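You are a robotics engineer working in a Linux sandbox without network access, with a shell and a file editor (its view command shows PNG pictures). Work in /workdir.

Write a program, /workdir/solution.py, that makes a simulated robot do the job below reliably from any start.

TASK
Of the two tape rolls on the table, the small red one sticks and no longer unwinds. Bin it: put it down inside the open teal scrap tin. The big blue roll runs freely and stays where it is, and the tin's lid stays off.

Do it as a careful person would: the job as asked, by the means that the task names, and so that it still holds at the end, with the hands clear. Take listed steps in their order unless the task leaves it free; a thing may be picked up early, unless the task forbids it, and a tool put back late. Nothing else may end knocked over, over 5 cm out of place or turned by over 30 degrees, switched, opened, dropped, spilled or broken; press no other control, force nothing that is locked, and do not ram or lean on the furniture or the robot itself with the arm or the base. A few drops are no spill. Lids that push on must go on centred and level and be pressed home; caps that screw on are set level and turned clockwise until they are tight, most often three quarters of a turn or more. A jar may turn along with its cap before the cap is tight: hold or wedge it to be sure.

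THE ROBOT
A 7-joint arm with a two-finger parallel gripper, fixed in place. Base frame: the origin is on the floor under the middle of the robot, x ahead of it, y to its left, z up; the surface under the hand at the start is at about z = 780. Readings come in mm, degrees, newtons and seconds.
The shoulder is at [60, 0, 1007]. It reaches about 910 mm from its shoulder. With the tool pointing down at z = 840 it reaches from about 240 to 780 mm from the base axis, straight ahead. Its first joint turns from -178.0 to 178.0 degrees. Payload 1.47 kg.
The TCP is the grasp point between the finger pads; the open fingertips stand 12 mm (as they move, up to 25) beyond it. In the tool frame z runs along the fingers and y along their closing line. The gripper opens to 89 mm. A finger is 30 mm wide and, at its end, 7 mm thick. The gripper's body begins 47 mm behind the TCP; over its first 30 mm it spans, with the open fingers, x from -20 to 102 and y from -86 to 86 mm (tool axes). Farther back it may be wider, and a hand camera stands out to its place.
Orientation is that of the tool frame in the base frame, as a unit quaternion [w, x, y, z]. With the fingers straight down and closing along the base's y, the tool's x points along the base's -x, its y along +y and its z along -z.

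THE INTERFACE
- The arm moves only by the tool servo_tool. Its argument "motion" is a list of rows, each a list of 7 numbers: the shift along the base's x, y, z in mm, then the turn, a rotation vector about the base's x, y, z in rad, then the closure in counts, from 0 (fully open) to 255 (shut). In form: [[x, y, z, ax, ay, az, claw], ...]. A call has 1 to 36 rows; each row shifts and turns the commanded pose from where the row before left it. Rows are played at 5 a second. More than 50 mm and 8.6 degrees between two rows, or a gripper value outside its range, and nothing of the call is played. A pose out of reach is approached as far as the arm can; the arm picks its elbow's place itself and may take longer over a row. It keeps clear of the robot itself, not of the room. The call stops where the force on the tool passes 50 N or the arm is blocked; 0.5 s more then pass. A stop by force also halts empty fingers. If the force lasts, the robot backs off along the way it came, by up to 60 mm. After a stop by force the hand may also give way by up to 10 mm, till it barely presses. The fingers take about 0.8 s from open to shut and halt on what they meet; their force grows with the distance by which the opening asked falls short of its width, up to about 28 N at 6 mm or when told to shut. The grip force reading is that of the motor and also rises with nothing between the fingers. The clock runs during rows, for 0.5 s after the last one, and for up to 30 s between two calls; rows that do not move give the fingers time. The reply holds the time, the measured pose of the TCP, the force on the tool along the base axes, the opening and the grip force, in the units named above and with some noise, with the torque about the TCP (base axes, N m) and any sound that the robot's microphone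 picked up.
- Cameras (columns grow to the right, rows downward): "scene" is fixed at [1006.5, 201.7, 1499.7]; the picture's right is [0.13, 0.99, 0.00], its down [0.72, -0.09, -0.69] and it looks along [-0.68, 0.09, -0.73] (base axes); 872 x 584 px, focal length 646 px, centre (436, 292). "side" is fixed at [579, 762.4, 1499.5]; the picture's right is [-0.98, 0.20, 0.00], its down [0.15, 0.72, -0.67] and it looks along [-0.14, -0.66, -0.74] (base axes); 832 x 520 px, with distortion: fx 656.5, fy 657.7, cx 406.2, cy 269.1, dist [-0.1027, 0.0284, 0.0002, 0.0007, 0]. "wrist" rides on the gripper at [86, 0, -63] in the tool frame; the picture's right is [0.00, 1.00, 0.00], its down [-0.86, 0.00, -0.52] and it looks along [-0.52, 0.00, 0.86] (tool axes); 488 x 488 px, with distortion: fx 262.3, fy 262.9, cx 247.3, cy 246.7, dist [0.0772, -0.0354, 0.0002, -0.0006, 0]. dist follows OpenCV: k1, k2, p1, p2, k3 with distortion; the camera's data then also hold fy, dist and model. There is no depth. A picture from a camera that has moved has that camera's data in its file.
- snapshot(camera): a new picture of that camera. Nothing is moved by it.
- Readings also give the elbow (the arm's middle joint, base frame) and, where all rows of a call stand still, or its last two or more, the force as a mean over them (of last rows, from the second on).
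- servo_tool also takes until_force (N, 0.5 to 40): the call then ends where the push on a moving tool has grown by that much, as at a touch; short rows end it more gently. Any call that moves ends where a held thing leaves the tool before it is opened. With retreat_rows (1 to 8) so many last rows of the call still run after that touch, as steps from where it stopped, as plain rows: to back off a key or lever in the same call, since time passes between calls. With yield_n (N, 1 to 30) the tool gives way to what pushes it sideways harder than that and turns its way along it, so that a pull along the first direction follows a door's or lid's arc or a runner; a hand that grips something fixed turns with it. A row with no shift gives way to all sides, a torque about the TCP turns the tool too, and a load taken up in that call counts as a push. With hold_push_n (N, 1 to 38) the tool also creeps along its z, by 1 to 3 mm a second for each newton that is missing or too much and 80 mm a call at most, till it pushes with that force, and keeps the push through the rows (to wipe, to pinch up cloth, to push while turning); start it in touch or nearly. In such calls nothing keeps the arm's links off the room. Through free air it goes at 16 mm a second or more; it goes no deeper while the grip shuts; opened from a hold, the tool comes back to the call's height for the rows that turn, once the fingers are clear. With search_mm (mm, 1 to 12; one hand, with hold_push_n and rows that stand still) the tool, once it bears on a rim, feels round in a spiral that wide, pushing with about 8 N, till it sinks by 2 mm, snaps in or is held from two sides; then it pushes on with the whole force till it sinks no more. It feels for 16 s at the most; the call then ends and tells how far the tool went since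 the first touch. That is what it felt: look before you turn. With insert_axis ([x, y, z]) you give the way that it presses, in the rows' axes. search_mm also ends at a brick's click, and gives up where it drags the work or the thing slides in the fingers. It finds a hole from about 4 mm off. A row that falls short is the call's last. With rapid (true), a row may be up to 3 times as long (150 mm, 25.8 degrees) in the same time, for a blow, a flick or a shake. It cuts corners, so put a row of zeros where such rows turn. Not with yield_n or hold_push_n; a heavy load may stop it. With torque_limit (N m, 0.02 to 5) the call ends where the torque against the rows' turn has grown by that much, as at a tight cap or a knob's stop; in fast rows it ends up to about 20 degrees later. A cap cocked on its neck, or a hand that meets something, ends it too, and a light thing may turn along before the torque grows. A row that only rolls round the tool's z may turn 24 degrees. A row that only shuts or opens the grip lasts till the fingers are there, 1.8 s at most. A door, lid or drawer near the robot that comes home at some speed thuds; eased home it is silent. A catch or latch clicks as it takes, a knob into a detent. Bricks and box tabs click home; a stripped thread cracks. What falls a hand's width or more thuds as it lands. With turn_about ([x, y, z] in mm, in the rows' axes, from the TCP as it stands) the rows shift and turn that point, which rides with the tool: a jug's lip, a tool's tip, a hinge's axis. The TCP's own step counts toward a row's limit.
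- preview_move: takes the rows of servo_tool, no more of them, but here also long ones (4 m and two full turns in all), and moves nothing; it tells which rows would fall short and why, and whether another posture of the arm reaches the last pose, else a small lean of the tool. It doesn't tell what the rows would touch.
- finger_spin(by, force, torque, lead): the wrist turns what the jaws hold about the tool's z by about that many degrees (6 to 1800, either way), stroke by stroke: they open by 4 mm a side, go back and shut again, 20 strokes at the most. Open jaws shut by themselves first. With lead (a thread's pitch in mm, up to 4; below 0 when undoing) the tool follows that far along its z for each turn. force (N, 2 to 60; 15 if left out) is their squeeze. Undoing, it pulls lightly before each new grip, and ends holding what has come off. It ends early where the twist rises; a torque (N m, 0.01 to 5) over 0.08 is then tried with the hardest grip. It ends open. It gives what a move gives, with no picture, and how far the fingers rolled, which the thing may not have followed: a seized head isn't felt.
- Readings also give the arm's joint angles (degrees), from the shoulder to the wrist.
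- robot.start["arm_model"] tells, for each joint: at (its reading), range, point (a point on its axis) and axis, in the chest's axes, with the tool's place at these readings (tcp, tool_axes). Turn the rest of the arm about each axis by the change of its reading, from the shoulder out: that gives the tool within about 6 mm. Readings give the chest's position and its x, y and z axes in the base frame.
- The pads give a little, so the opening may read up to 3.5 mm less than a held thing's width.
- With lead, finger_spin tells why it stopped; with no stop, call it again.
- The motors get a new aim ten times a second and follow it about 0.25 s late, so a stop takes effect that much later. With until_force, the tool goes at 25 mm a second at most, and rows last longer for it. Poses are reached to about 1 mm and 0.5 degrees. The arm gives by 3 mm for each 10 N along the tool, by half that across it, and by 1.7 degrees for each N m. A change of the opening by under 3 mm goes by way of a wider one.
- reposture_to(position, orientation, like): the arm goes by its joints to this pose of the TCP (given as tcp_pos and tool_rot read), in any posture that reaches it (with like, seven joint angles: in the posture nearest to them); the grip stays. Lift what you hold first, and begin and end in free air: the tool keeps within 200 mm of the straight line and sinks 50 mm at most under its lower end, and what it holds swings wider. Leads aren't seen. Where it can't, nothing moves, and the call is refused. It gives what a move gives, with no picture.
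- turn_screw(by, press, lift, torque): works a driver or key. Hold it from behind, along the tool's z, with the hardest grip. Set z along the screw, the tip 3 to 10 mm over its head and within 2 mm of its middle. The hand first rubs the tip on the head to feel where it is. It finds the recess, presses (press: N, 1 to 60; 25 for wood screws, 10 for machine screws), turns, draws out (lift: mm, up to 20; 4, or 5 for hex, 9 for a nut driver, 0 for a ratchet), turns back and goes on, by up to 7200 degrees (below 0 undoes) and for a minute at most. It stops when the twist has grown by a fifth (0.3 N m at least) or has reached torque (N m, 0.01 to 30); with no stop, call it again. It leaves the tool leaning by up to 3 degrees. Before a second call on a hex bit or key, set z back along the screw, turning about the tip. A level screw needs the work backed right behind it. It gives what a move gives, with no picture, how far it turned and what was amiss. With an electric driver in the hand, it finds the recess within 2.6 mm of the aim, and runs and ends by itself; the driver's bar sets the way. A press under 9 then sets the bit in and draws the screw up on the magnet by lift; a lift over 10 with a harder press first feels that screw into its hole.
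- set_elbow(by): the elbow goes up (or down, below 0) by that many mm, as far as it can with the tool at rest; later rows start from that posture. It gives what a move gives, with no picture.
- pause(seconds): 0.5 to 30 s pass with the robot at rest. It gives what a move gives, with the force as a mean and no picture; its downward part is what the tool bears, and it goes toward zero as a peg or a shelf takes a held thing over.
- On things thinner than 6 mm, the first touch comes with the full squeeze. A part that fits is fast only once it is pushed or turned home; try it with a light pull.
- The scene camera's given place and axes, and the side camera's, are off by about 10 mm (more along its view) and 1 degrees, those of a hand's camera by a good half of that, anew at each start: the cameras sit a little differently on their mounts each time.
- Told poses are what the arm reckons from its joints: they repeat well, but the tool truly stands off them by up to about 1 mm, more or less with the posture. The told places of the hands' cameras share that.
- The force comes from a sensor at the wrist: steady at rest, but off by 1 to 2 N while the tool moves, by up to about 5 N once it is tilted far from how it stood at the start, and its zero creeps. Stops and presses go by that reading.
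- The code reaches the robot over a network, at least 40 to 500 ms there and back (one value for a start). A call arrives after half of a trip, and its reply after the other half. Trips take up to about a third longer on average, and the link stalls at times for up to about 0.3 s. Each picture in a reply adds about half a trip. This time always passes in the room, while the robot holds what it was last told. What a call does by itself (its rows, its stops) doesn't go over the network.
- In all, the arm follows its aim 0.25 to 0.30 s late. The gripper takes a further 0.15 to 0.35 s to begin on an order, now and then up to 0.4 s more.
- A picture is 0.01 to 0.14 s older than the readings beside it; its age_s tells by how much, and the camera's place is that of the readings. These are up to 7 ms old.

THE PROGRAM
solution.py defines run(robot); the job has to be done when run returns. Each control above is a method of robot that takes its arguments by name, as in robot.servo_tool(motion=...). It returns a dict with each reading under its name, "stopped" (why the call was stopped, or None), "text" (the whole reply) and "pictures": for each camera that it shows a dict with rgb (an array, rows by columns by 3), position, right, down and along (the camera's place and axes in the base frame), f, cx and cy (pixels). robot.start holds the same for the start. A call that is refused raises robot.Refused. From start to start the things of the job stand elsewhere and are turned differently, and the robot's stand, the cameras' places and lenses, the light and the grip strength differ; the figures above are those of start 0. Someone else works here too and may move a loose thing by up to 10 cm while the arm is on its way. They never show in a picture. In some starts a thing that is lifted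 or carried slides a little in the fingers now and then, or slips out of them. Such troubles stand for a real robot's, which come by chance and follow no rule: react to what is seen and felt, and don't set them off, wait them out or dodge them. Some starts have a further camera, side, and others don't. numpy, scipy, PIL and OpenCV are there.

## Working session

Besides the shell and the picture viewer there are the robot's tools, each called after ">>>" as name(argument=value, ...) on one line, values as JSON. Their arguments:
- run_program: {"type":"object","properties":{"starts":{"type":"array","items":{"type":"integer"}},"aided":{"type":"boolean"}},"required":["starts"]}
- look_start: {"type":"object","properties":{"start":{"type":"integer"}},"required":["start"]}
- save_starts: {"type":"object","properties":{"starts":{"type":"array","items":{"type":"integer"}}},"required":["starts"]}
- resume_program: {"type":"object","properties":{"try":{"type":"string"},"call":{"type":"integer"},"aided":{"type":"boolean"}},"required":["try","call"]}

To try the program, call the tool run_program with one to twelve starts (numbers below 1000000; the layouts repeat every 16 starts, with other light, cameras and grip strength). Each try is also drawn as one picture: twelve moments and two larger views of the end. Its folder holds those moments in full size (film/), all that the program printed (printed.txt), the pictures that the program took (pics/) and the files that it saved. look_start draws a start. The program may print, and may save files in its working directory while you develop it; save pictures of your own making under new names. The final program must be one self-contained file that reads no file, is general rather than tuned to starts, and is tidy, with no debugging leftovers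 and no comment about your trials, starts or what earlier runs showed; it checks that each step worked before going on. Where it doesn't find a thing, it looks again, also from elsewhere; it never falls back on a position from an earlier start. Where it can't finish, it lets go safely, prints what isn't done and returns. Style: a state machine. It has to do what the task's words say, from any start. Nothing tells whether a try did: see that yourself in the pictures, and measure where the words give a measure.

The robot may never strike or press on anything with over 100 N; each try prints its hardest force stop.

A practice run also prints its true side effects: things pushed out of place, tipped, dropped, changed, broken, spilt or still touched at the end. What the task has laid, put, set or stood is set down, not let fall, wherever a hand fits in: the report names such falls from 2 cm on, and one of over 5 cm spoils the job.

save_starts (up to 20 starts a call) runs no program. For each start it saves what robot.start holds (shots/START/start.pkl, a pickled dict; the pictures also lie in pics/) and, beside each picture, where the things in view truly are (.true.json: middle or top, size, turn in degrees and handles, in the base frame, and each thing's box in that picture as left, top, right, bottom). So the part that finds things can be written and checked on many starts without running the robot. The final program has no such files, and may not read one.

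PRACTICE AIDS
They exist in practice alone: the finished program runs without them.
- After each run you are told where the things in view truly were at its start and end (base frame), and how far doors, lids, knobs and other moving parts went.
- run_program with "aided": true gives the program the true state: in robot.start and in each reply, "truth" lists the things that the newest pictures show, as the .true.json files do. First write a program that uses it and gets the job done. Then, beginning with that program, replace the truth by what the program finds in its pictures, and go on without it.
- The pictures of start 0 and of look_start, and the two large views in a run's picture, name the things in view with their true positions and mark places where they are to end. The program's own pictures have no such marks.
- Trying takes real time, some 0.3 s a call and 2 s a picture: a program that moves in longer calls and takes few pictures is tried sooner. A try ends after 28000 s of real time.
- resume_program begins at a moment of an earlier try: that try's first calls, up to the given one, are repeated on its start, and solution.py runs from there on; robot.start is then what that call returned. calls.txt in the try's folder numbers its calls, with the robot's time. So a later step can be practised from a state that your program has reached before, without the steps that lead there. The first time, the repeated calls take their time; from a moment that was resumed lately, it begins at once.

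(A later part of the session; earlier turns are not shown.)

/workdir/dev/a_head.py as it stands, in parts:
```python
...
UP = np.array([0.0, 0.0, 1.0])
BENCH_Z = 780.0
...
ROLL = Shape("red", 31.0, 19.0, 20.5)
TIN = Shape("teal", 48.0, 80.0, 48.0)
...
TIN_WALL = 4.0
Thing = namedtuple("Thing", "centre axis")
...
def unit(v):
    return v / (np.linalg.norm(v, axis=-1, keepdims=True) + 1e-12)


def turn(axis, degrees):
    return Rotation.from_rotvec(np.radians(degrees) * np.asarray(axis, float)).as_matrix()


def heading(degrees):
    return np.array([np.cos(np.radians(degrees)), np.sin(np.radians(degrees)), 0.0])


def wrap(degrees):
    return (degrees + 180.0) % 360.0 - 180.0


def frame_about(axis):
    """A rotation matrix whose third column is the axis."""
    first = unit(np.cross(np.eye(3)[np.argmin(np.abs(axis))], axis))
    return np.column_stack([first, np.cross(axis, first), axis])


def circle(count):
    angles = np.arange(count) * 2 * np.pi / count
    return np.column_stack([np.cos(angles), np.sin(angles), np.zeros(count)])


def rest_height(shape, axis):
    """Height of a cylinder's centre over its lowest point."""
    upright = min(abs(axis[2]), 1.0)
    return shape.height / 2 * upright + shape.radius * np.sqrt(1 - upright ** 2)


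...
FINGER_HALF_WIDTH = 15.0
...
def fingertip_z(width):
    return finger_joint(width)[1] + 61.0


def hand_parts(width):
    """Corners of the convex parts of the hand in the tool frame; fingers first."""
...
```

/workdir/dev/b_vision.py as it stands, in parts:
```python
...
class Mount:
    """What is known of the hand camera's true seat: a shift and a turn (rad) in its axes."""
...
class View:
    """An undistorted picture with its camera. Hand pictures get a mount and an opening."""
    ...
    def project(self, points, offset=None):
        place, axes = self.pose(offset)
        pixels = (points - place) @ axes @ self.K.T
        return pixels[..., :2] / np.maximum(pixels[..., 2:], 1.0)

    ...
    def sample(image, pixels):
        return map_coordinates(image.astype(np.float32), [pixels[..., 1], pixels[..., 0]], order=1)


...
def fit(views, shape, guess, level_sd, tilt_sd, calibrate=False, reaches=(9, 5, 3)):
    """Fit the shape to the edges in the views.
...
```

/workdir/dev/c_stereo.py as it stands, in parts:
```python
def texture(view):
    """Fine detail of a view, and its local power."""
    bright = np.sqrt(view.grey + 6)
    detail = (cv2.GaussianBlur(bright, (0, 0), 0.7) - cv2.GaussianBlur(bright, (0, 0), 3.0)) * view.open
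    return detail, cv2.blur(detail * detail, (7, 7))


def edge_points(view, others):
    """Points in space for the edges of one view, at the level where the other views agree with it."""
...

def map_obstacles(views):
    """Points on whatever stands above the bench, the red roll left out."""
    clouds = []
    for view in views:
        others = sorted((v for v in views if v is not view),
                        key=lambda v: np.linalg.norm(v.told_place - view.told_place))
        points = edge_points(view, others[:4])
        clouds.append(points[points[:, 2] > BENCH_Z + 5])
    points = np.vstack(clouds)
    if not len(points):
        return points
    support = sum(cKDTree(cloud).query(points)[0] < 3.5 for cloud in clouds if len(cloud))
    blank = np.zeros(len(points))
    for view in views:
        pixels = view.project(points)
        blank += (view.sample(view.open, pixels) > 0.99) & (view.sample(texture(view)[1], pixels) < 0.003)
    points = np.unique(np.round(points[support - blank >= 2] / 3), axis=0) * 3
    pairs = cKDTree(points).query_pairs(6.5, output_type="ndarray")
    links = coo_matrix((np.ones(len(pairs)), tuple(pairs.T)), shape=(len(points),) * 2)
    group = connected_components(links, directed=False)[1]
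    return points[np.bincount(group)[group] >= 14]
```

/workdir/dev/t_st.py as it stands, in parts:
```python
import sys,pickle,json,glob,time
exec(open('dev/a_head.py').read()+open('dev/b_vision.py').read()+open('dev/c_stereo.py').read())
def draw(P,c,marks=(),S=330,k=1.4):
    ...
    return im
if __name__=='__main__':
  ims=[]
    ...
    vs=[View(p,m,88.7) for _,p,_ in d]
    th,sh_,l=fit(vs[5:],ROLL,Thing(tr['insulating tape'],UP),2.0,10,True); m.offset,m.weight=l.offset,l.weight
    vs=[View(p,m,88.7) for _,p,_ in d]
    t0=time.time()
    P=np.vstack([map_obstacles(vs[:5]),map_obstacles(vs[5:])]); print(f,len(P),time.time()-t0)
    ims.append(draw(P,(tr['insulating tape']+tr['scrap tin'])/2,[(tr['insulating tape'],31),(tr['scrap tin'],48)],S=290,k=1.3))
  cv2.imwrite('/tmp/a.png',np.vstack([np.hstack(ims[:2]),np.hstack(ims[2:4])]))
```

View /tmp/a.png

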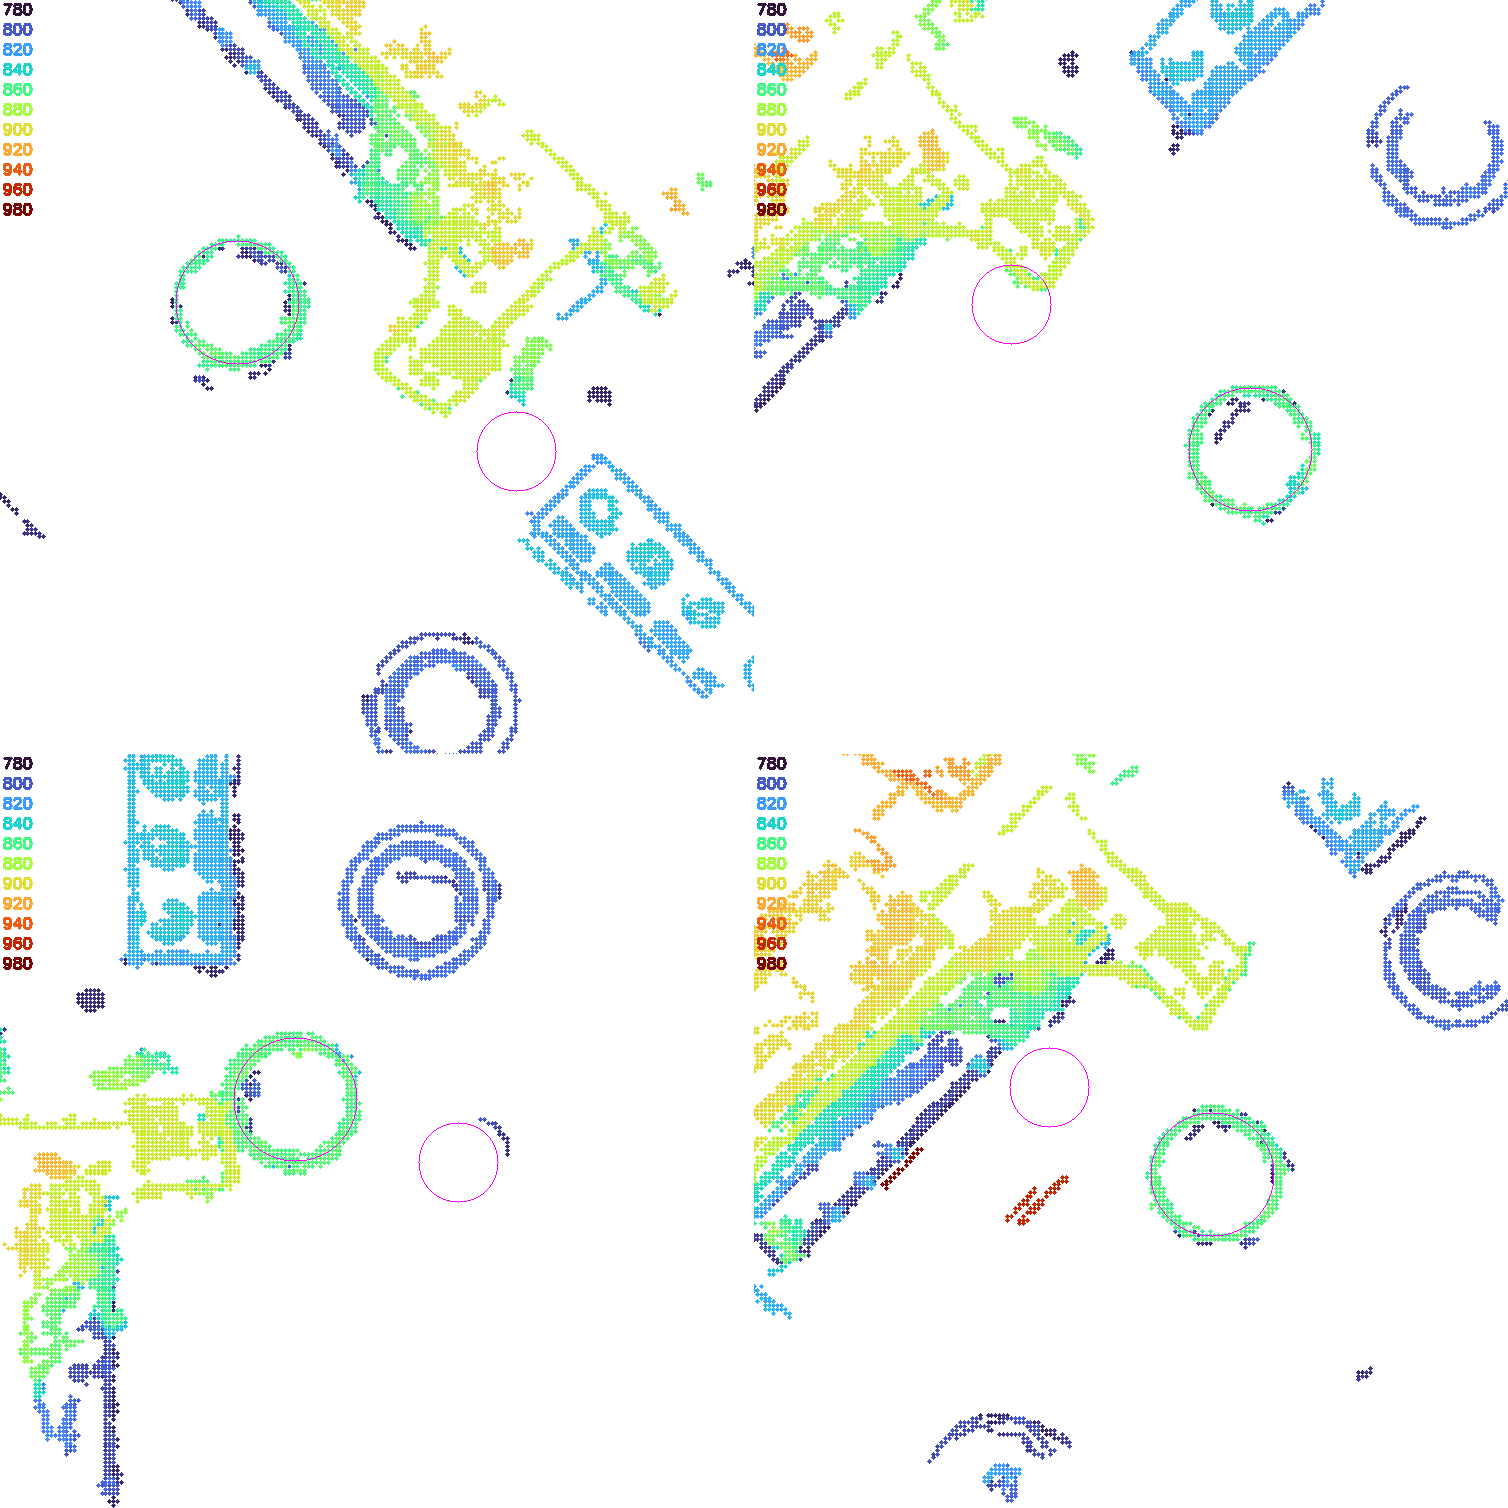

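```bash
cd /workdir; python3 - <<'E'
s=open('dev/c_stereo.py').read()
old=s[s.index("def map_obstacles"):]
new='''def blank_votes(points, views):
    """For each point, how many views show a plain surface where it would be."""
    votes = np.zeros(len(points))
    for view in views:
        pixels = view.project(points)
        votes += (view.sample(view.open, pixels) > 0.99) & (view.sample(texture(view)[1], pixels) < 0.003)
    return votes


def map_obstacles(views, witnesses):
    """Points on whatever stands above the bench, the red roll left out.

    Little can hide a high point, so the witnesses, which may be older views, weed out false ones there.
    """
    clouds = []
    for view in views:
        others = sorted((v for v in views if v is not view),
                        key=lambda v: np.linalg.norm(v.told_place - view.told_place))
        points = edge_points(view, others[:4])
        clouds.append(points[points[:, 2] > BENCH_Z + 5])
    points = np.vstack(clouds)
    support = sum(cKDTree(cloud).query(points)[0] < 3.5 for cloud in clouds)
    high = points[:, 2] > BENCH_Z + TIN.height + 10
    real = (support - blank_votes(points, views) >= 2) & ~(high & (blank_votes(points, witnesses) >= 2))
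    points, first = np.unique(np.round(points[real] / 3) * 3, axis=0, return_index=True)
    if not len(points):
        return points
    pairs = cKDTree(points).query_pairs(6.5, output_type="ndarray")
    links = coo_matrix((np.ones(len(pairs)), tuple(pairs.T)), shape=(len(points),) * 2)
    group = connected_components(links, directed=False)[1]
    strength = np.bincount(group, weights=support[real][first] - 1.7)
    return points[strength[group] >= np.where(high[real][first], 25, 8)]


'''
open('dev/c_stereo.py','w').write(s.replace(old,new))
E
sed -i "s/map_obstacles(vs\[:5\]),map_obstacles(vs\[5:\])/map_obstacles(vs[:5],vs),map_obstacles(vs[5:],vs)/" dev/t_st.py
cat > dev/d_plan.py <<'E'
# ---------------------------------------------------------------- planning

SHOULDER = np.array([60.0, 0.0, 1007.0])
WRIST_REACH = (245.0, 640.0)
SPIN_LIMIT = 150.0
FINGERS_DOWN = np.diag([1.0, -1.0, -1.0])
PINCH_OPENING = 32.0
RELEASE_WIDENING = 7.0

Pose = namedtuple("Pose", "place axes")
Grasp = namedtuple("Grasp", "pose opening retreat")


def bearing(place):
    return np.degrees(np.arctan2(place[..., 1] - SHOULDER[1], place[..., 0] - SHOULDER[0]))


def swing_to(direction):
    """Rotation vector that takes straight down to this direction."""
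    axis = np.cross(-UP, direction)
    return unit(axis) * np.arctan2(np.linalg.norm(axis), -direction[2])


def posed(place, swing, spin):
    """The pose with this lean (a rotation vector) and spin; at spin 0 the camera is on the far side."""
    return Pose(place, Rotation.from_rotvec(swing).as_matrix() @ turn(UP, bearing(place) - spin) @ FINGERS_DOWN)


def lean_and_spin(pose):
    swing = swing_to(pose.axes[:, 2])
    x = Rotation.from_rotvec(-swing).apply(pose.axes[:, 0])
    return swing, wrap(bearing(pose.place) - np.degrees(np.arctan2(x[1], x[0])))


def outward(degrees, direction):
    """Rotation vector that leans the fingers by so much toward the given bearing."""
    return -np.radians(degrees) * heading(direction + 90)


def shifted(pose, shift):
    return Pose(pose.place + shift, pose.axes)


def in_reach(place, z_axis):
    """Whether the arm's wrist can stand behind a tool at this place that points this way."""
    flange = place - 247.0 * z_axis - SHOULDER
    along = (flange * z_axis).sum(axis=-1)
    across = np.linalg.norm(flange - along[..., None] * z_axis, axis=-1)
    distance = np.hypot(along, across - 76.0)
    return (distance > WRIST_REACH[0]) & (distance < WRIST_REACH[1])


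def between(start, goal, spin=None, step=15.0):
    """Poses from start to goal, the start left out; the wrist never spins through its stop."""
    (swing0, spin0), (swing1, spin1) = lean_and_spin(start), lean_and_spin(goal)
    spin0 = spin0 if spin is None else spin
    angle = (abs(wrap(bearing(goal.place) - bearing(start.place)) - (spin1 - spin0))
             + np.degrees(np.linalg.norm(swing1 - swing0)))
    count = int(max(np.linalg.norm(goal.place - start.place) / step, angle / min(step / 3.5, 7.0))) + 1
    return [posed(start.place + t * (goal.place - start.place), swing0 + t * (swing1 - swing0),
                  spin0 + t * (spin1 - spin0)) for t in np.arange(1, count + 1) / count]


def cylinder_points(shape, thing, count=24, ends=(-1, 1)):
    ring = shape.radius * circle(count) @ frame_about(thing.axis).T
    return thing.centre + np.vstack([ring + end * thing.axis * shape.height / 2 for end in ends])


def in_tool(thing, pose):
    return Thing((thing.centre - pose.place) @ pose.axes, thing.axis @ pose.axes)


def in_base(thing, pose):
    return Thing(pose.place + pose.axes @ thing.centre, pose.axes @ thing.axis)


class Hand:
    """The hand at one opening, with the roll if it holds it, for tests of clearance."""

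    def __init__(self, width, held=None):
        parts = hand_parts(width) + ([] if held is None else [cylinder_points(ROLL, held, 12)])
        planes = [np.unique(ConvexHull(part).equations.round(4), axis=0) for part in parts]
        self.planes = np.vstack(planes).astype(np.float32)
        self.starts = np.cumsum([0] + [len(p) for p in planes[:-1]])
        self.corners = np.vstack(parts)
        self.body = np.vstack(hand_parts(width)[2:])

    def lowest(self, pose):
        return pose.place[2] + (self.corners @ pose.axes[2]).min()

    def gap(self, pose, obstacles):
        """Distance to the nearest obstacle, or from all but the fingers to the bench."""
        local = (obstacles - pose.place) @ pose.axes
        local = local[((local > self.corners.min(axis=0) - 30) & (local < self.corners.max(axis=0) + 30)).all(axis=1)]
        heights = self.planes[:, :3] @ local.T.astype(np.float32) + self.planes[:, 3:]
        bench = pose.place[2] + (self.body @ pose.axes[2]).min() - BENCH_Z
        return float(np.maximum.reduceat(heights, self.starts).min(initial=min(30.0, bench + 8)))

    def path_gap(self, poses, obstacles, enough=-np.inf):
        """Least gap along the poses; below zero where one is out of reach."""
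        least = 30.0
        for pose in poses:
            least = min(least, self.gap(pose, obstacles) if in_reach(pose.place, pose.axes[:, 2]) else -50.0)
            if least < enough:
                break
        return least


def way_up(hand, pose, level, obstacles):
    """The clearest straight way from the pose to where the hand is above the level: its gap and end."""
    rise = max(level - hand.lowest(pose), 0.0)
    flat = pose.axes[:, 2] * [1, 1, 0]
    backs = [-heading(bearing(pose.place))] + ([-unit(flat)] if np.linalg.norm(flat) > 0.1 else [])
    best = (-np.inf, -np.inf, pose)
    for slant, back in [(0, backs[0])] + list(product((15, 30, 45), backs)):
        end = shifted(pose, rise * (UP + np.tan(np.radians(slant)) * back))
        gap = hand.path_gap(between(pose, end), obstacles, best[1])
        if min(gap, 18) - slant / 15 > best[0]:
            best = (min(gap, 18) - slant / 15, gap, end)
        if gap >= 18 or rise == 0:
            break
    return best[1:]


def plan_route(hand, start, goal, obstacles):
    """Up, across and down: the gap on the way and the two ends of the crossing."""
    best = (-np.inf, start, goal)
    for level in BENCH_Z + TIN.height + np.array([14.0, 40.0, 70.0, 100.0, 140.0]):
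        (gap0, top0), (gap1, top1) = (way_up(hand, pose, level, obstacles) for pose in (start, goal))
        gap = min(gap0 + 6, gap1 + 6, hand.path_gap(between(top0, top1), obstacles, best[0]))
        if gap > best[0] + 2:
            best = (gap, top0, top1)
        if gap >= 13:
            break
    return best


def wall_pinch(roll, yaw, tilt, side):
    """One finger in the roll's hole, one outside. With a tilt a corner of the fingers leads."""
    axis = roll.axis * np.sign(roll.axis[2])
    flat = Rotation.from_rotvec(swing_to(-axis)).as_matrix() @ turn(UP, yaw) @ FINGERS_DOWN
    axes = flat @ turn([0, 1, 0], tilt)
    sin, cos = np.sin(np.radians(abs(tilt))), np.cos(np.radians(tilt))
    blade = 2 * FINGER_HALF_WIDTH
    depth = min(13.0, max((blade + 2 - blade * cos) * cos / max(sin, 0.01), 0) if sin < 0.35 else 29 * sin * cos)
    ahead = min(blade * cos, depth * cos / max(sin, 0.01))
    extent = ahead + depth * sin / cos
    lead = 1 if tilt >= 0 else -1
    corner = (roll.centre + axis * (ROLL.height / 2 - depth)
              + lead * flat[:, 0] * (min(extent / 2, FINGER_HALF_WIDTH) - ahead)
              + side * flat[:, 1] * (PINCH_OPENING / 2 + 4))
    place = corner + lead * FINGER_HALF_WIDTH * axes[:, 0] - fingertip_z(PINCH_OPENING) * axes[:, 2]
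    return Grasp(Pose(place, axes), PINCH_OPENING, axis * (depth + 12))


def face_pinch(roll, yaw, tilt, side):
    """For a roll that stands on its edge: a finger on each flat face, near its top."""
    y = side * roll.axis
    z = turn(y, tilt) @ unit(np.cross(y, np.cross(y, UP)))
    opening = ROLL.height + 22
    place = roll.centre - (12 + fingertip_z(ROLL.height)) * z
    return Grasp(Pose(place, np.column_stack([np.cross(y, z), y, z])), opening, -32 * z)


def lean_needed(tin):
    """The least outward lean with which the hand reaches over the tin."""
    for lean in range(0, 60, 2):
        z = posed(tin.centre, outward(lean, bearing(tin.centre)), 0).axes[:, 2]
        if in_reach(tin.centre + 20 * UP, z) and in_reach(tin.centre + 85 * UP, z):
            return lean
    return 60


def plan_grasps(roll, tin, obstacles):
    """Ways to take the roll, best first, as (maker, its arguments).

    A far tin needs a leaning hand; a pinch with the same lean lets the roll go in level.
    """
    lying = abs(roll.axis[2]) > 0.6
    maker, yaws = (wall_pinch, range(0, 360, 15)) if lying else (face_pinch, [0])
    wanted = min(lean_needed(tin), 35) if lying else 0
    options = []
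    for choice in product(yaws, (0, 9, -9, 18, -18, 27, -27, 35, -35, 43, -43, 50), (-1, 1)):
        grasp = maker(roll, *choice)
        z, spin = grasp.pose.axes[:, 2], lean_and_spin(grasp.pose)[1]
        if (abs(spin) < SPIN_LIMIT and z @ heading(bearing(roll.centre)) > -0.2
                and in_reach(grasp.pose.place, z) and in_reach(grasp.pose.place + grasp.retreat, z)):
            options.append((0.25 * abs(choice[1] - wanted) + 0.1 * abs(choice[1]) + 0.02 * abs(spin), choice, grasp))
    ranked = []
    for cost, choice, grasp in sorted(options, key=lambda option: option[0]):
        if len(ranked) >= 6 and cost > sorted(c for c, _ in ranked)[5]:
            break
        hover = shifted(grasp.pose, grasp.retreat)
        gap = Hand(grasp.opening).path_gap([grasp.pose, hover], obstacles, 3)
        if gap >= 3:
            loaded = Hand(grasp.opening, in_tool(roll, grasp.pose))
            gap = min(gap, way_up(loaded, hover, BENCH_Z + TIN.height + 40, obstacles)[0])
        if gap >= 3:
            ranked.append((cost + 0.08 * max(20 - gap, 0) ** 2, choice))
    return [(maker, choice) for _, choice in sorted(ranked)]


def edge_samples(parts, spacing=3.0):
    """Points along the edges of convex parts."""
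    points = []
    for part in parts:
        hull = ConvexHull(part)
        for face, neighbours in enumerate(hull.neighbors):
            for corner, other in enumerate(neighbours):
                if other > face and hull.equations[face, :3] @ hull.equations[other, :3] < 0.99:
                    a, b = part[np.delete(hull.simplices[face], corner)]
                    points.append(np.linspace(a, b, int(np.linalg.norm(b - a) / spacing) + 2))
    return np.unique(np.vstack(points).round(), axis=0)


def plan_placings(held, width, tin, obstacles, spin_now):
    """Poses that hold the roll as low in the tin as the hand can get, best first.

    Each comes with the pose straight above it at which the roll is clear of the rim.
    """
    inner = TIN.radius - TIN_WALL
    rim, floor = tin.centre[2] + TIN.height / 2, tin.centre[2] - TIN.height / 2 + TIN_WALL
    skin = edge_samples(hand_parts(width + RELEASE_WIDENING)[:10])
    skin = (skin[skin[:, 2] > -85] - held.centre).astype(np.float32)
    edge = cylinder_points(ROLL, held, 16) - held.centre
    offsets = np.vstack([np.zeros((1, 3)), 4 * circle(6), 8 * circle(12)])[:, :2].astype(np.float32)
    out = bearing(tin.centre)
    leans = [(0, 0)] + list(product((5, 10), range(0, 360, 30))) + list(product(range(15, 60, 4), range(-45, 46, 9)))
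    options = []
    for (lean, direction), spin in product(leans, range(-135, 136, 15)):
        axes = posed(tin.centre, outward(lean, out + direction), spin).axes
        axis, reach_back = axes @ held.axis, axes @ held.centre
        slope = np.degrees(np.arccos(min(abs(axis[2]), 1.0)))
        if 48 < slope < 70 or not in_reach(tin.centre - 9 * heading(out) - reach_back, axes[:, 2]):
            continue
        points = skin @ axes.T.astype(np.float32)
        radii = np.linalg.norm(points[:, :2] + offsets[:, None], axis=2)
        beside = np.maximum(np.abs(radii - (inner + TIN.radius) / 2) - TIN_WALL / 2 - 2.0, 0)
        resting = floor + rest_height(ROLL, axis)
        heights = np.maximum((rim + 1 - points[:, 2] - 12 * beside).max(axis=1), resting)
        play = inner - np.linalg.norm((edge @ axes.T)[:, :2] + offsets[:, None], axis=2).max(axis=1)
        places = np.column_stack([tin.centre[:2] + offsets, heights]) - reach_back
        rises = rim + 10 + rest_height(ROLL, axis) - heights
        costs = (heights - floor + 0.7 * (heights - resting) + 0.2 * min(slope, 90 - slope) + 0.05 * lean
                 + 0.015 * abs(spin - spin_now) + 1.5 * np.maximum(6 - play, 0))
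        costs[(play < 3.5) | (rises < 25) | ~in_reach(places, axes[:, 2])
              | ~in_reach(places + rises[:, None] * UP, axes[:, 2])] = np.inf
        best = np.argmin(costs)
        if np.isfinite(costs[best]):
            options.append((costs[best], Pose(places[best], axes), rises[best]))
    hand, ranked = Hand(width + RELEASE_WIDENING, held), []
    for cost, pose, rise in sorted(options, key=lambda option: option[0]):
        if len(ranked) >= 6 and cost > sorted(option[0] for option in ranked)[5]:
            break
        entry = shifted(pose, rise * UP)
        gap = hand.path_gap([pose] + between(pose, entry), obstacles, 3)
        if gap >= 3:
            ranked.append((cost + 0.08 * max(16 - gap, 0) ** 2, pose, entry))
    return [option[1:] for option in sorted(ranked, key=lambda option: option[0])]


E
cat > dev/t_plan.py <<'E'
import sys,pickle,json,glob,time
exec(open('dev/t_st.py').read().split("if __name__")[0]+open('dev/d_plan.py').read())
np.set_printoptions(precision=1,suppress=True,linewidth=200)
# model against the touches
for w,oy,ox,th,meas in((0,0,0,0,825.5),(21,0,0,0,827.8),(27,0,0,0,829.3),(40,0,0,0,834.6),(50,0,0,0,838.3),(21,5,0,0,831),(21,10,0,0,835.3),(21,0,15,0,831.4),(21,0,0,20,30.4),(21,0,-12,20,27.7),(21,0,0,35,26.6),(21,0,-12,35,22)):
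    sk=edge_samples(hand_parts(w)[:10],0.5); R=turn([0,1,0],-th)@FINGERS_DOWN
    for s in np.arange(-30,60,.25):
        P=np.array([ox,oy,860])+s*R[:,2]+sk@R.T; r=np.hypot(P[:,0],P[:,1])
        if ((r>44)&(r<48)&(P[:,2]<860)).any(): break
    print(w,oy,ox,th,'meas',meas,'model',s if th else 860-s)
for f in sorted(glob.glob('runs/007*/survey.pkl')):
    d=pickle.load(open(f,'rb')); m=Mount()
    tr={t['name']:np.array(t['centre']) for k in d for t in k[2]}
    vs=[View(p,m,88.7) for _,p,_ in d]
    roll,sh_,l=fit(vs[5:],ROLL,Thing(tr['insulating tape'],UP),2.0,10,True); m.offset,m.weight=l.offset,l.weight
    roll=Thing(roll.centre,UP); tin=Thing(tr['scrap tin'],UP)
    P=np.vstack([map_obstacles(vs[:5],vs),map_obstacles(vs[5:],vs)])
    P=P[(np.linalg.norm(P[:,:2]-tin.centre[:2],axis=1)>58)|(P[:,2]>870)]
    print(f,'high pts near roll',P[(P[:,2]>935)&(np.linalg.norm(P[:,:2]-roll.centre[:2],axis=1)<150)].shape)
    Q=np.vstack([P,cylinder_points(TIN,tin,72,(-.5,0,.5,1))])
    t0=time.time(); G=plan_grasps(roll,tin,Q); print('  need',lean_needed(tin),'%.1fs'%(time.time()-t0))
    for mk,c in G[:3]:
        g=mk(roll,*c); print('  ',c,'spin %.0f'%lean_and_spin(g.pose)[1],g.pose.place-roll.centre,'gap',round(Hand(32).gap(g.pose,Q),1))
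    mk,c=G[0]; g=mk(roll,*c); held=in_tool(roll,g.pose)
    t0=time.time(); L=plan_placings(held,20,tin,P,lean_and_spin(g.pose)[1]); print('  place %.1fs'%(time.time()-t0))
    for p,e in L[:3]:
        b=in_base(held,p); sw,sp=lean_and_spin(p); print('  lean %.0f spin %.0f'%(np.degrees(np.linalg.norm(sw)),sp),'roll',b.centre-[*tin.centre[:2],793.5],'slope %.0f low %.1f gap %.1f'%(np.degrees(np.arccos(abs(b.axis[2]))),b.centre[2]-rest_height(ROLL,b.axis)-784,Hand(27,held).gap(p,P)))
    t0=time.time(); r=plan_route(Hand(21,held),shifted(g.pose,g.retreat),L[0][1],Q); print('  route',round(r[0],1),r[1].place-g.pose.place,r[2].place-L[0][1].place,'%.1fs'%(time.time()-t0))
E
python3 dev/t_plan.py
```

```text
0 0 0 0 meas 825.5 model 824.75
21 0 0 0 meas 827.8 model 828.75
27 0 0 0 meas 829.3 model 829.75
40 0 0 0 meas 834.6 model 833.75
50 0 0 0 meas 838.3 model 837.75
21 5 0 0 meas 831 model 831.75
21 10 0 0 meas 835.3 model 835.75
21 0 15 0 meas 831.4 model 832.75
21 0 0 20 meas 30.4 model 28.25
21 0 -12 20 meas 27.7 model 25.25
21 0 0 35 meas 26.6 model 23.75
21 0 -12 35 meas 22 model 22.5
runs/007_start13/survey.pkl high pts near roll (0, 3)
  need 0 1.8s
   (165, -18, 1) spin 147 [-1.5 21.1 26.9] gap 9.8
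   (180, -18, 1) spin 132 [-6.9 20.  26.9] gap 8.5
   (225, -9, 1) spin 85 [-16.7  11.5  23.2] gap 6.4
  place 1.5s
  lean 10 spin 60 roll [ 6.9 -4.  13.6] slope 25 low 1.6 gap 15.0
  lean 10 spin 44 roll [ 6.9  4.  13.3] slope 13 low 6.6 gap 16.3
  lean 10 spin 105 roll [ 6.9 -4.  13.3] slope 13 low 6.6 gap 15.8
  route 16.6 [-49.8  55.5 151.9] [ 0.   0.  59.8] 0.1s
runs/007_start7/survey.pkl high pts near roll (0, 3)
  need 0 1.7s
   (150, -27, -1) spin -122 [-15.5 -14.1  26.5] gap 12.9
   (165, -27, 1) spin -135 [-1.  21.  26.5] gap 12.6
   (165, -27, -1) spin -137 [-11.3 -17.7  26.5] gap 11.6
  place 1.4s
  lean 10 spin -136 roll [ 4.   6.9 13.4] slope 21 low 2.9 gap 30.0
  lean 10 spin -106 roll [ 6.9  4.  13.4] slope 21 low 2.9 gap 30.0
  lean 10 spin -75 roll [ 8.   0.  13.4] slope 21 low 2.9 gap 30.0
  route 19.5 [-84.7  48.9 121.5] [ 0.   0.  29.8] 0.1s
runs/007_start8/survey.pkl high pts near roll (0, 3)
  need 44 0.1s
   (75, 35, -1) spin -2 [-21.   -1.2  25.3] gap 30.0
   (75, 35, 1) spin -5 [ 17.6 -11.5  25.3] gap 30.0
   (60, 35, 1) spin 10 [ 14.  -15.7  25.3] gap 30.0
  place 0.6s
  lean 43 spin 46 roll [-4.   0.  42.1] slope 29 low 28.3 gap 16.2
  lean 43 spin 31 roll [-6.9 -4.  42.8] slope 31 low 28.4 gap 18.3
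  lean 43 spin 16 roll [-2.  -3.5 40.9] slope 22 low 30.0 gap 16.2
  route 21.9 [  0.    0.  120.3] [-2.6 -7.6 30. ] 0.0s
runs/007_start9/survey.pkl high pts near roll (0, 3)
  need 0 0.6s
   (30, 35, -1) spin 11 [-15.7  14.   25.3] gap 11.4
   (45, 27, -1) spin -4 [-18.6   9.7  26.5] gap 7.0
   (15, 27, 1) spin 24 [ -1.  -21.   26.5] gap 4.2
  place 1.5s
  lean 10 spin 1 roll [ 0.  -8.  15.8] slope 31 low 1.2 gap 15.0
  lean 10 spin -29 roll [ 4.  -6.9 15.8] slope 31 low 1.2 gap 23.9
  lean 10 spin -14 roll [ 4.  -6.9 16.4] slope 29 low 2.7 gap 18.9
  route 22.7 [-48.3 -27.9 121.7] [ 0.   0.  29.6] 0.1s
```

```bash
cd /workdir; ls; ls dev; wc -l dev/*.py; cat dev/a_head.py
```

```text
dev
pics
runs
shots
solution.py
start0
a_head.py
b_vision.py
base.py
c_stereo.py
d_plan.py
p1.py
p2.py
p3.py
p4.py
p5.py
t_find.py
t_fit.py
t_mask.py
t_plan.py
t_st.py
  104 dev/a_head.py
  240 dev/b_vision.py
   42 dev/base.py
   72 dev/c_stereo.py
  261 dev/d_plan.py
   20 dev/p1.py
   16 dev/p2.py
   25 dev/p3.py
   25 dev/p4.py
   31 dev/p5.py
   16 dev/t_find.py
   14 dev/t_fit.py
   12 dev/t_mask.py
   28 dev/t_plan.py
   25 dev/t_st.py
  931 total
"""Put the small red tape roll down inside the open teal scrap tin.

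The tin is too narrow for a hand that spans the whole roll, so the roll is
pinched by its wall, with one finger in its hole. Lengths are in mm, angles
in degrees unless a name says otherwise.
"""
from collections import namedtuple
from itertools import product

import cv2
import numpy as np
from scipy.ndimage import map_coordinates
from scipy.optimize import least_squares
from scipy.sparse import coo_matrix
from scipy.sparse.csgraph import connected_components
from scipy.spatial import ConvexHull, cKDTree
from scipy.spatial.transform import Rotation

UP = np.array([0.0, 0.0, 1.0])
BENCH_Z = 780.0

# A cylinder that is coloured outside, but for a disc on its end faces.
Shape = namedtuple("Shape", "colour radius height disc")
ROLL = Shape("red", 31.0, 19.0, 20.5)
TIN = Shape("teal", 48.0, 80.0, 48.0)
HOLE_RADIUS = 17.5
TIN_WALL = 4.0

Thing = namedtuple("Thing", "centre axis")


# ---------------------------------------------------------------- geometry

def unit(v):
    return v / (np.linalg.norm(v, axis=-1, keepdims=True) + 1e-12)


def turn(axis, degrees):
    return Rotation.from_rotvec(np.radians(degrees) * np.asarray(axis, float)).as_matrix()


def heading(degrees):
    return np.array([np.cos(np.radians(degrees)), np.sin(np.radians(degrees)), 0.0])


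def wrap(degrees):
    return (degrees + 180.0) % 360.0 - 180.0


def frame_about(axis):
    """A rotation matrix whose third column is the axis."""
    first = unit(np.cross(np.eye(3)[np.argmin(np.abs(axis))], axis))
    return np.column_stack([first, np.cross(axis, first), axis])


def circle(count):
    angles = np.arange(count) * 2 * np.pi / count
    return np.column_stack([np.cos(angles), np.sin(angles), np.zeros(count)])


def rest_height(shape, axis):
    """Height of a cylinder's centre over its lowest point."""
    upright = min(abs(axis[2]), 1.0)
    return shape.height / 2 * upright + shape.radius * np.sqrt(1 - upright ** 2)


# -------------------------------------------------------------------- hand

FINGER_HALF_WIDTH = 15.0


def finger_joint(width):
    """y and z of a finger's root joint in the tool frame, at this opening."""
    y = width / 2 + 26.0
    return y, np.sqrt(55.0 ** 2 - (y - 35.0) ** 2) - 90.9


def fingertip_z(width):
    return finger_joint(width)[1] + 61.0


def hand_parts(width):
    """Corners of the convex parts of the hand in the tool frame; fingers first."""
    pad = width / 2
    jy, jz = finger_joint(width)
    crank = np.arctan2(jy - 35.0, jz + 90.9) + np.radians(32.0)
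    elbow = (35.0 + 54.0 * np.sin(crank), 54.0 * np.cos(crank) - 90.9)
    linkage = [
        (FINGER_HALF_WIDTH, [(pad, jz + 61), (pad + 7, jz + 61), (pad + 11, jz + 25), (pad, jz + 20)]),
        (13.0, [(pad + 1, jz + 22), (pad + 10, jz + 25), (pad + 22, jz + 12), (26, -80), (14, -76)]),
        (8.0, [(pad + 20, jz + 14), (pad + 31, jz + 4.5), elbow, (42, -94), (28, -90)]),
    ]
    parts = [np.array([(x, side * y, z) for x in (-half, half) for y, z in outline])
             for half, outline in linkage for side in (-1, 1)]
    parts.append(np.array([(sx * x, sy * y, z) for sx in (-1, 1) for sy in (-1, 1)
                           for x, y, z in ((17, 48, -47), (24, 56, -80), (38, 50, -150))], float))
    parts.append(np.array(list(product((68, 104), (-18, 18), (-46, -82))), float))
    parts.append(np.array([(x + dx, y, z) for x, z in ((86, -70), (30, -135))
                           for dx in (-10, 10) for y in (-8, 8)], float))
    parts.append(np.array(list(product((-60, -25), (-18, 18), (-70, -112))), float))
    parts.append(np.vstack([46 * circle(10) + [0, 0, z] for z in (-150, -290)]))
    return parts
```

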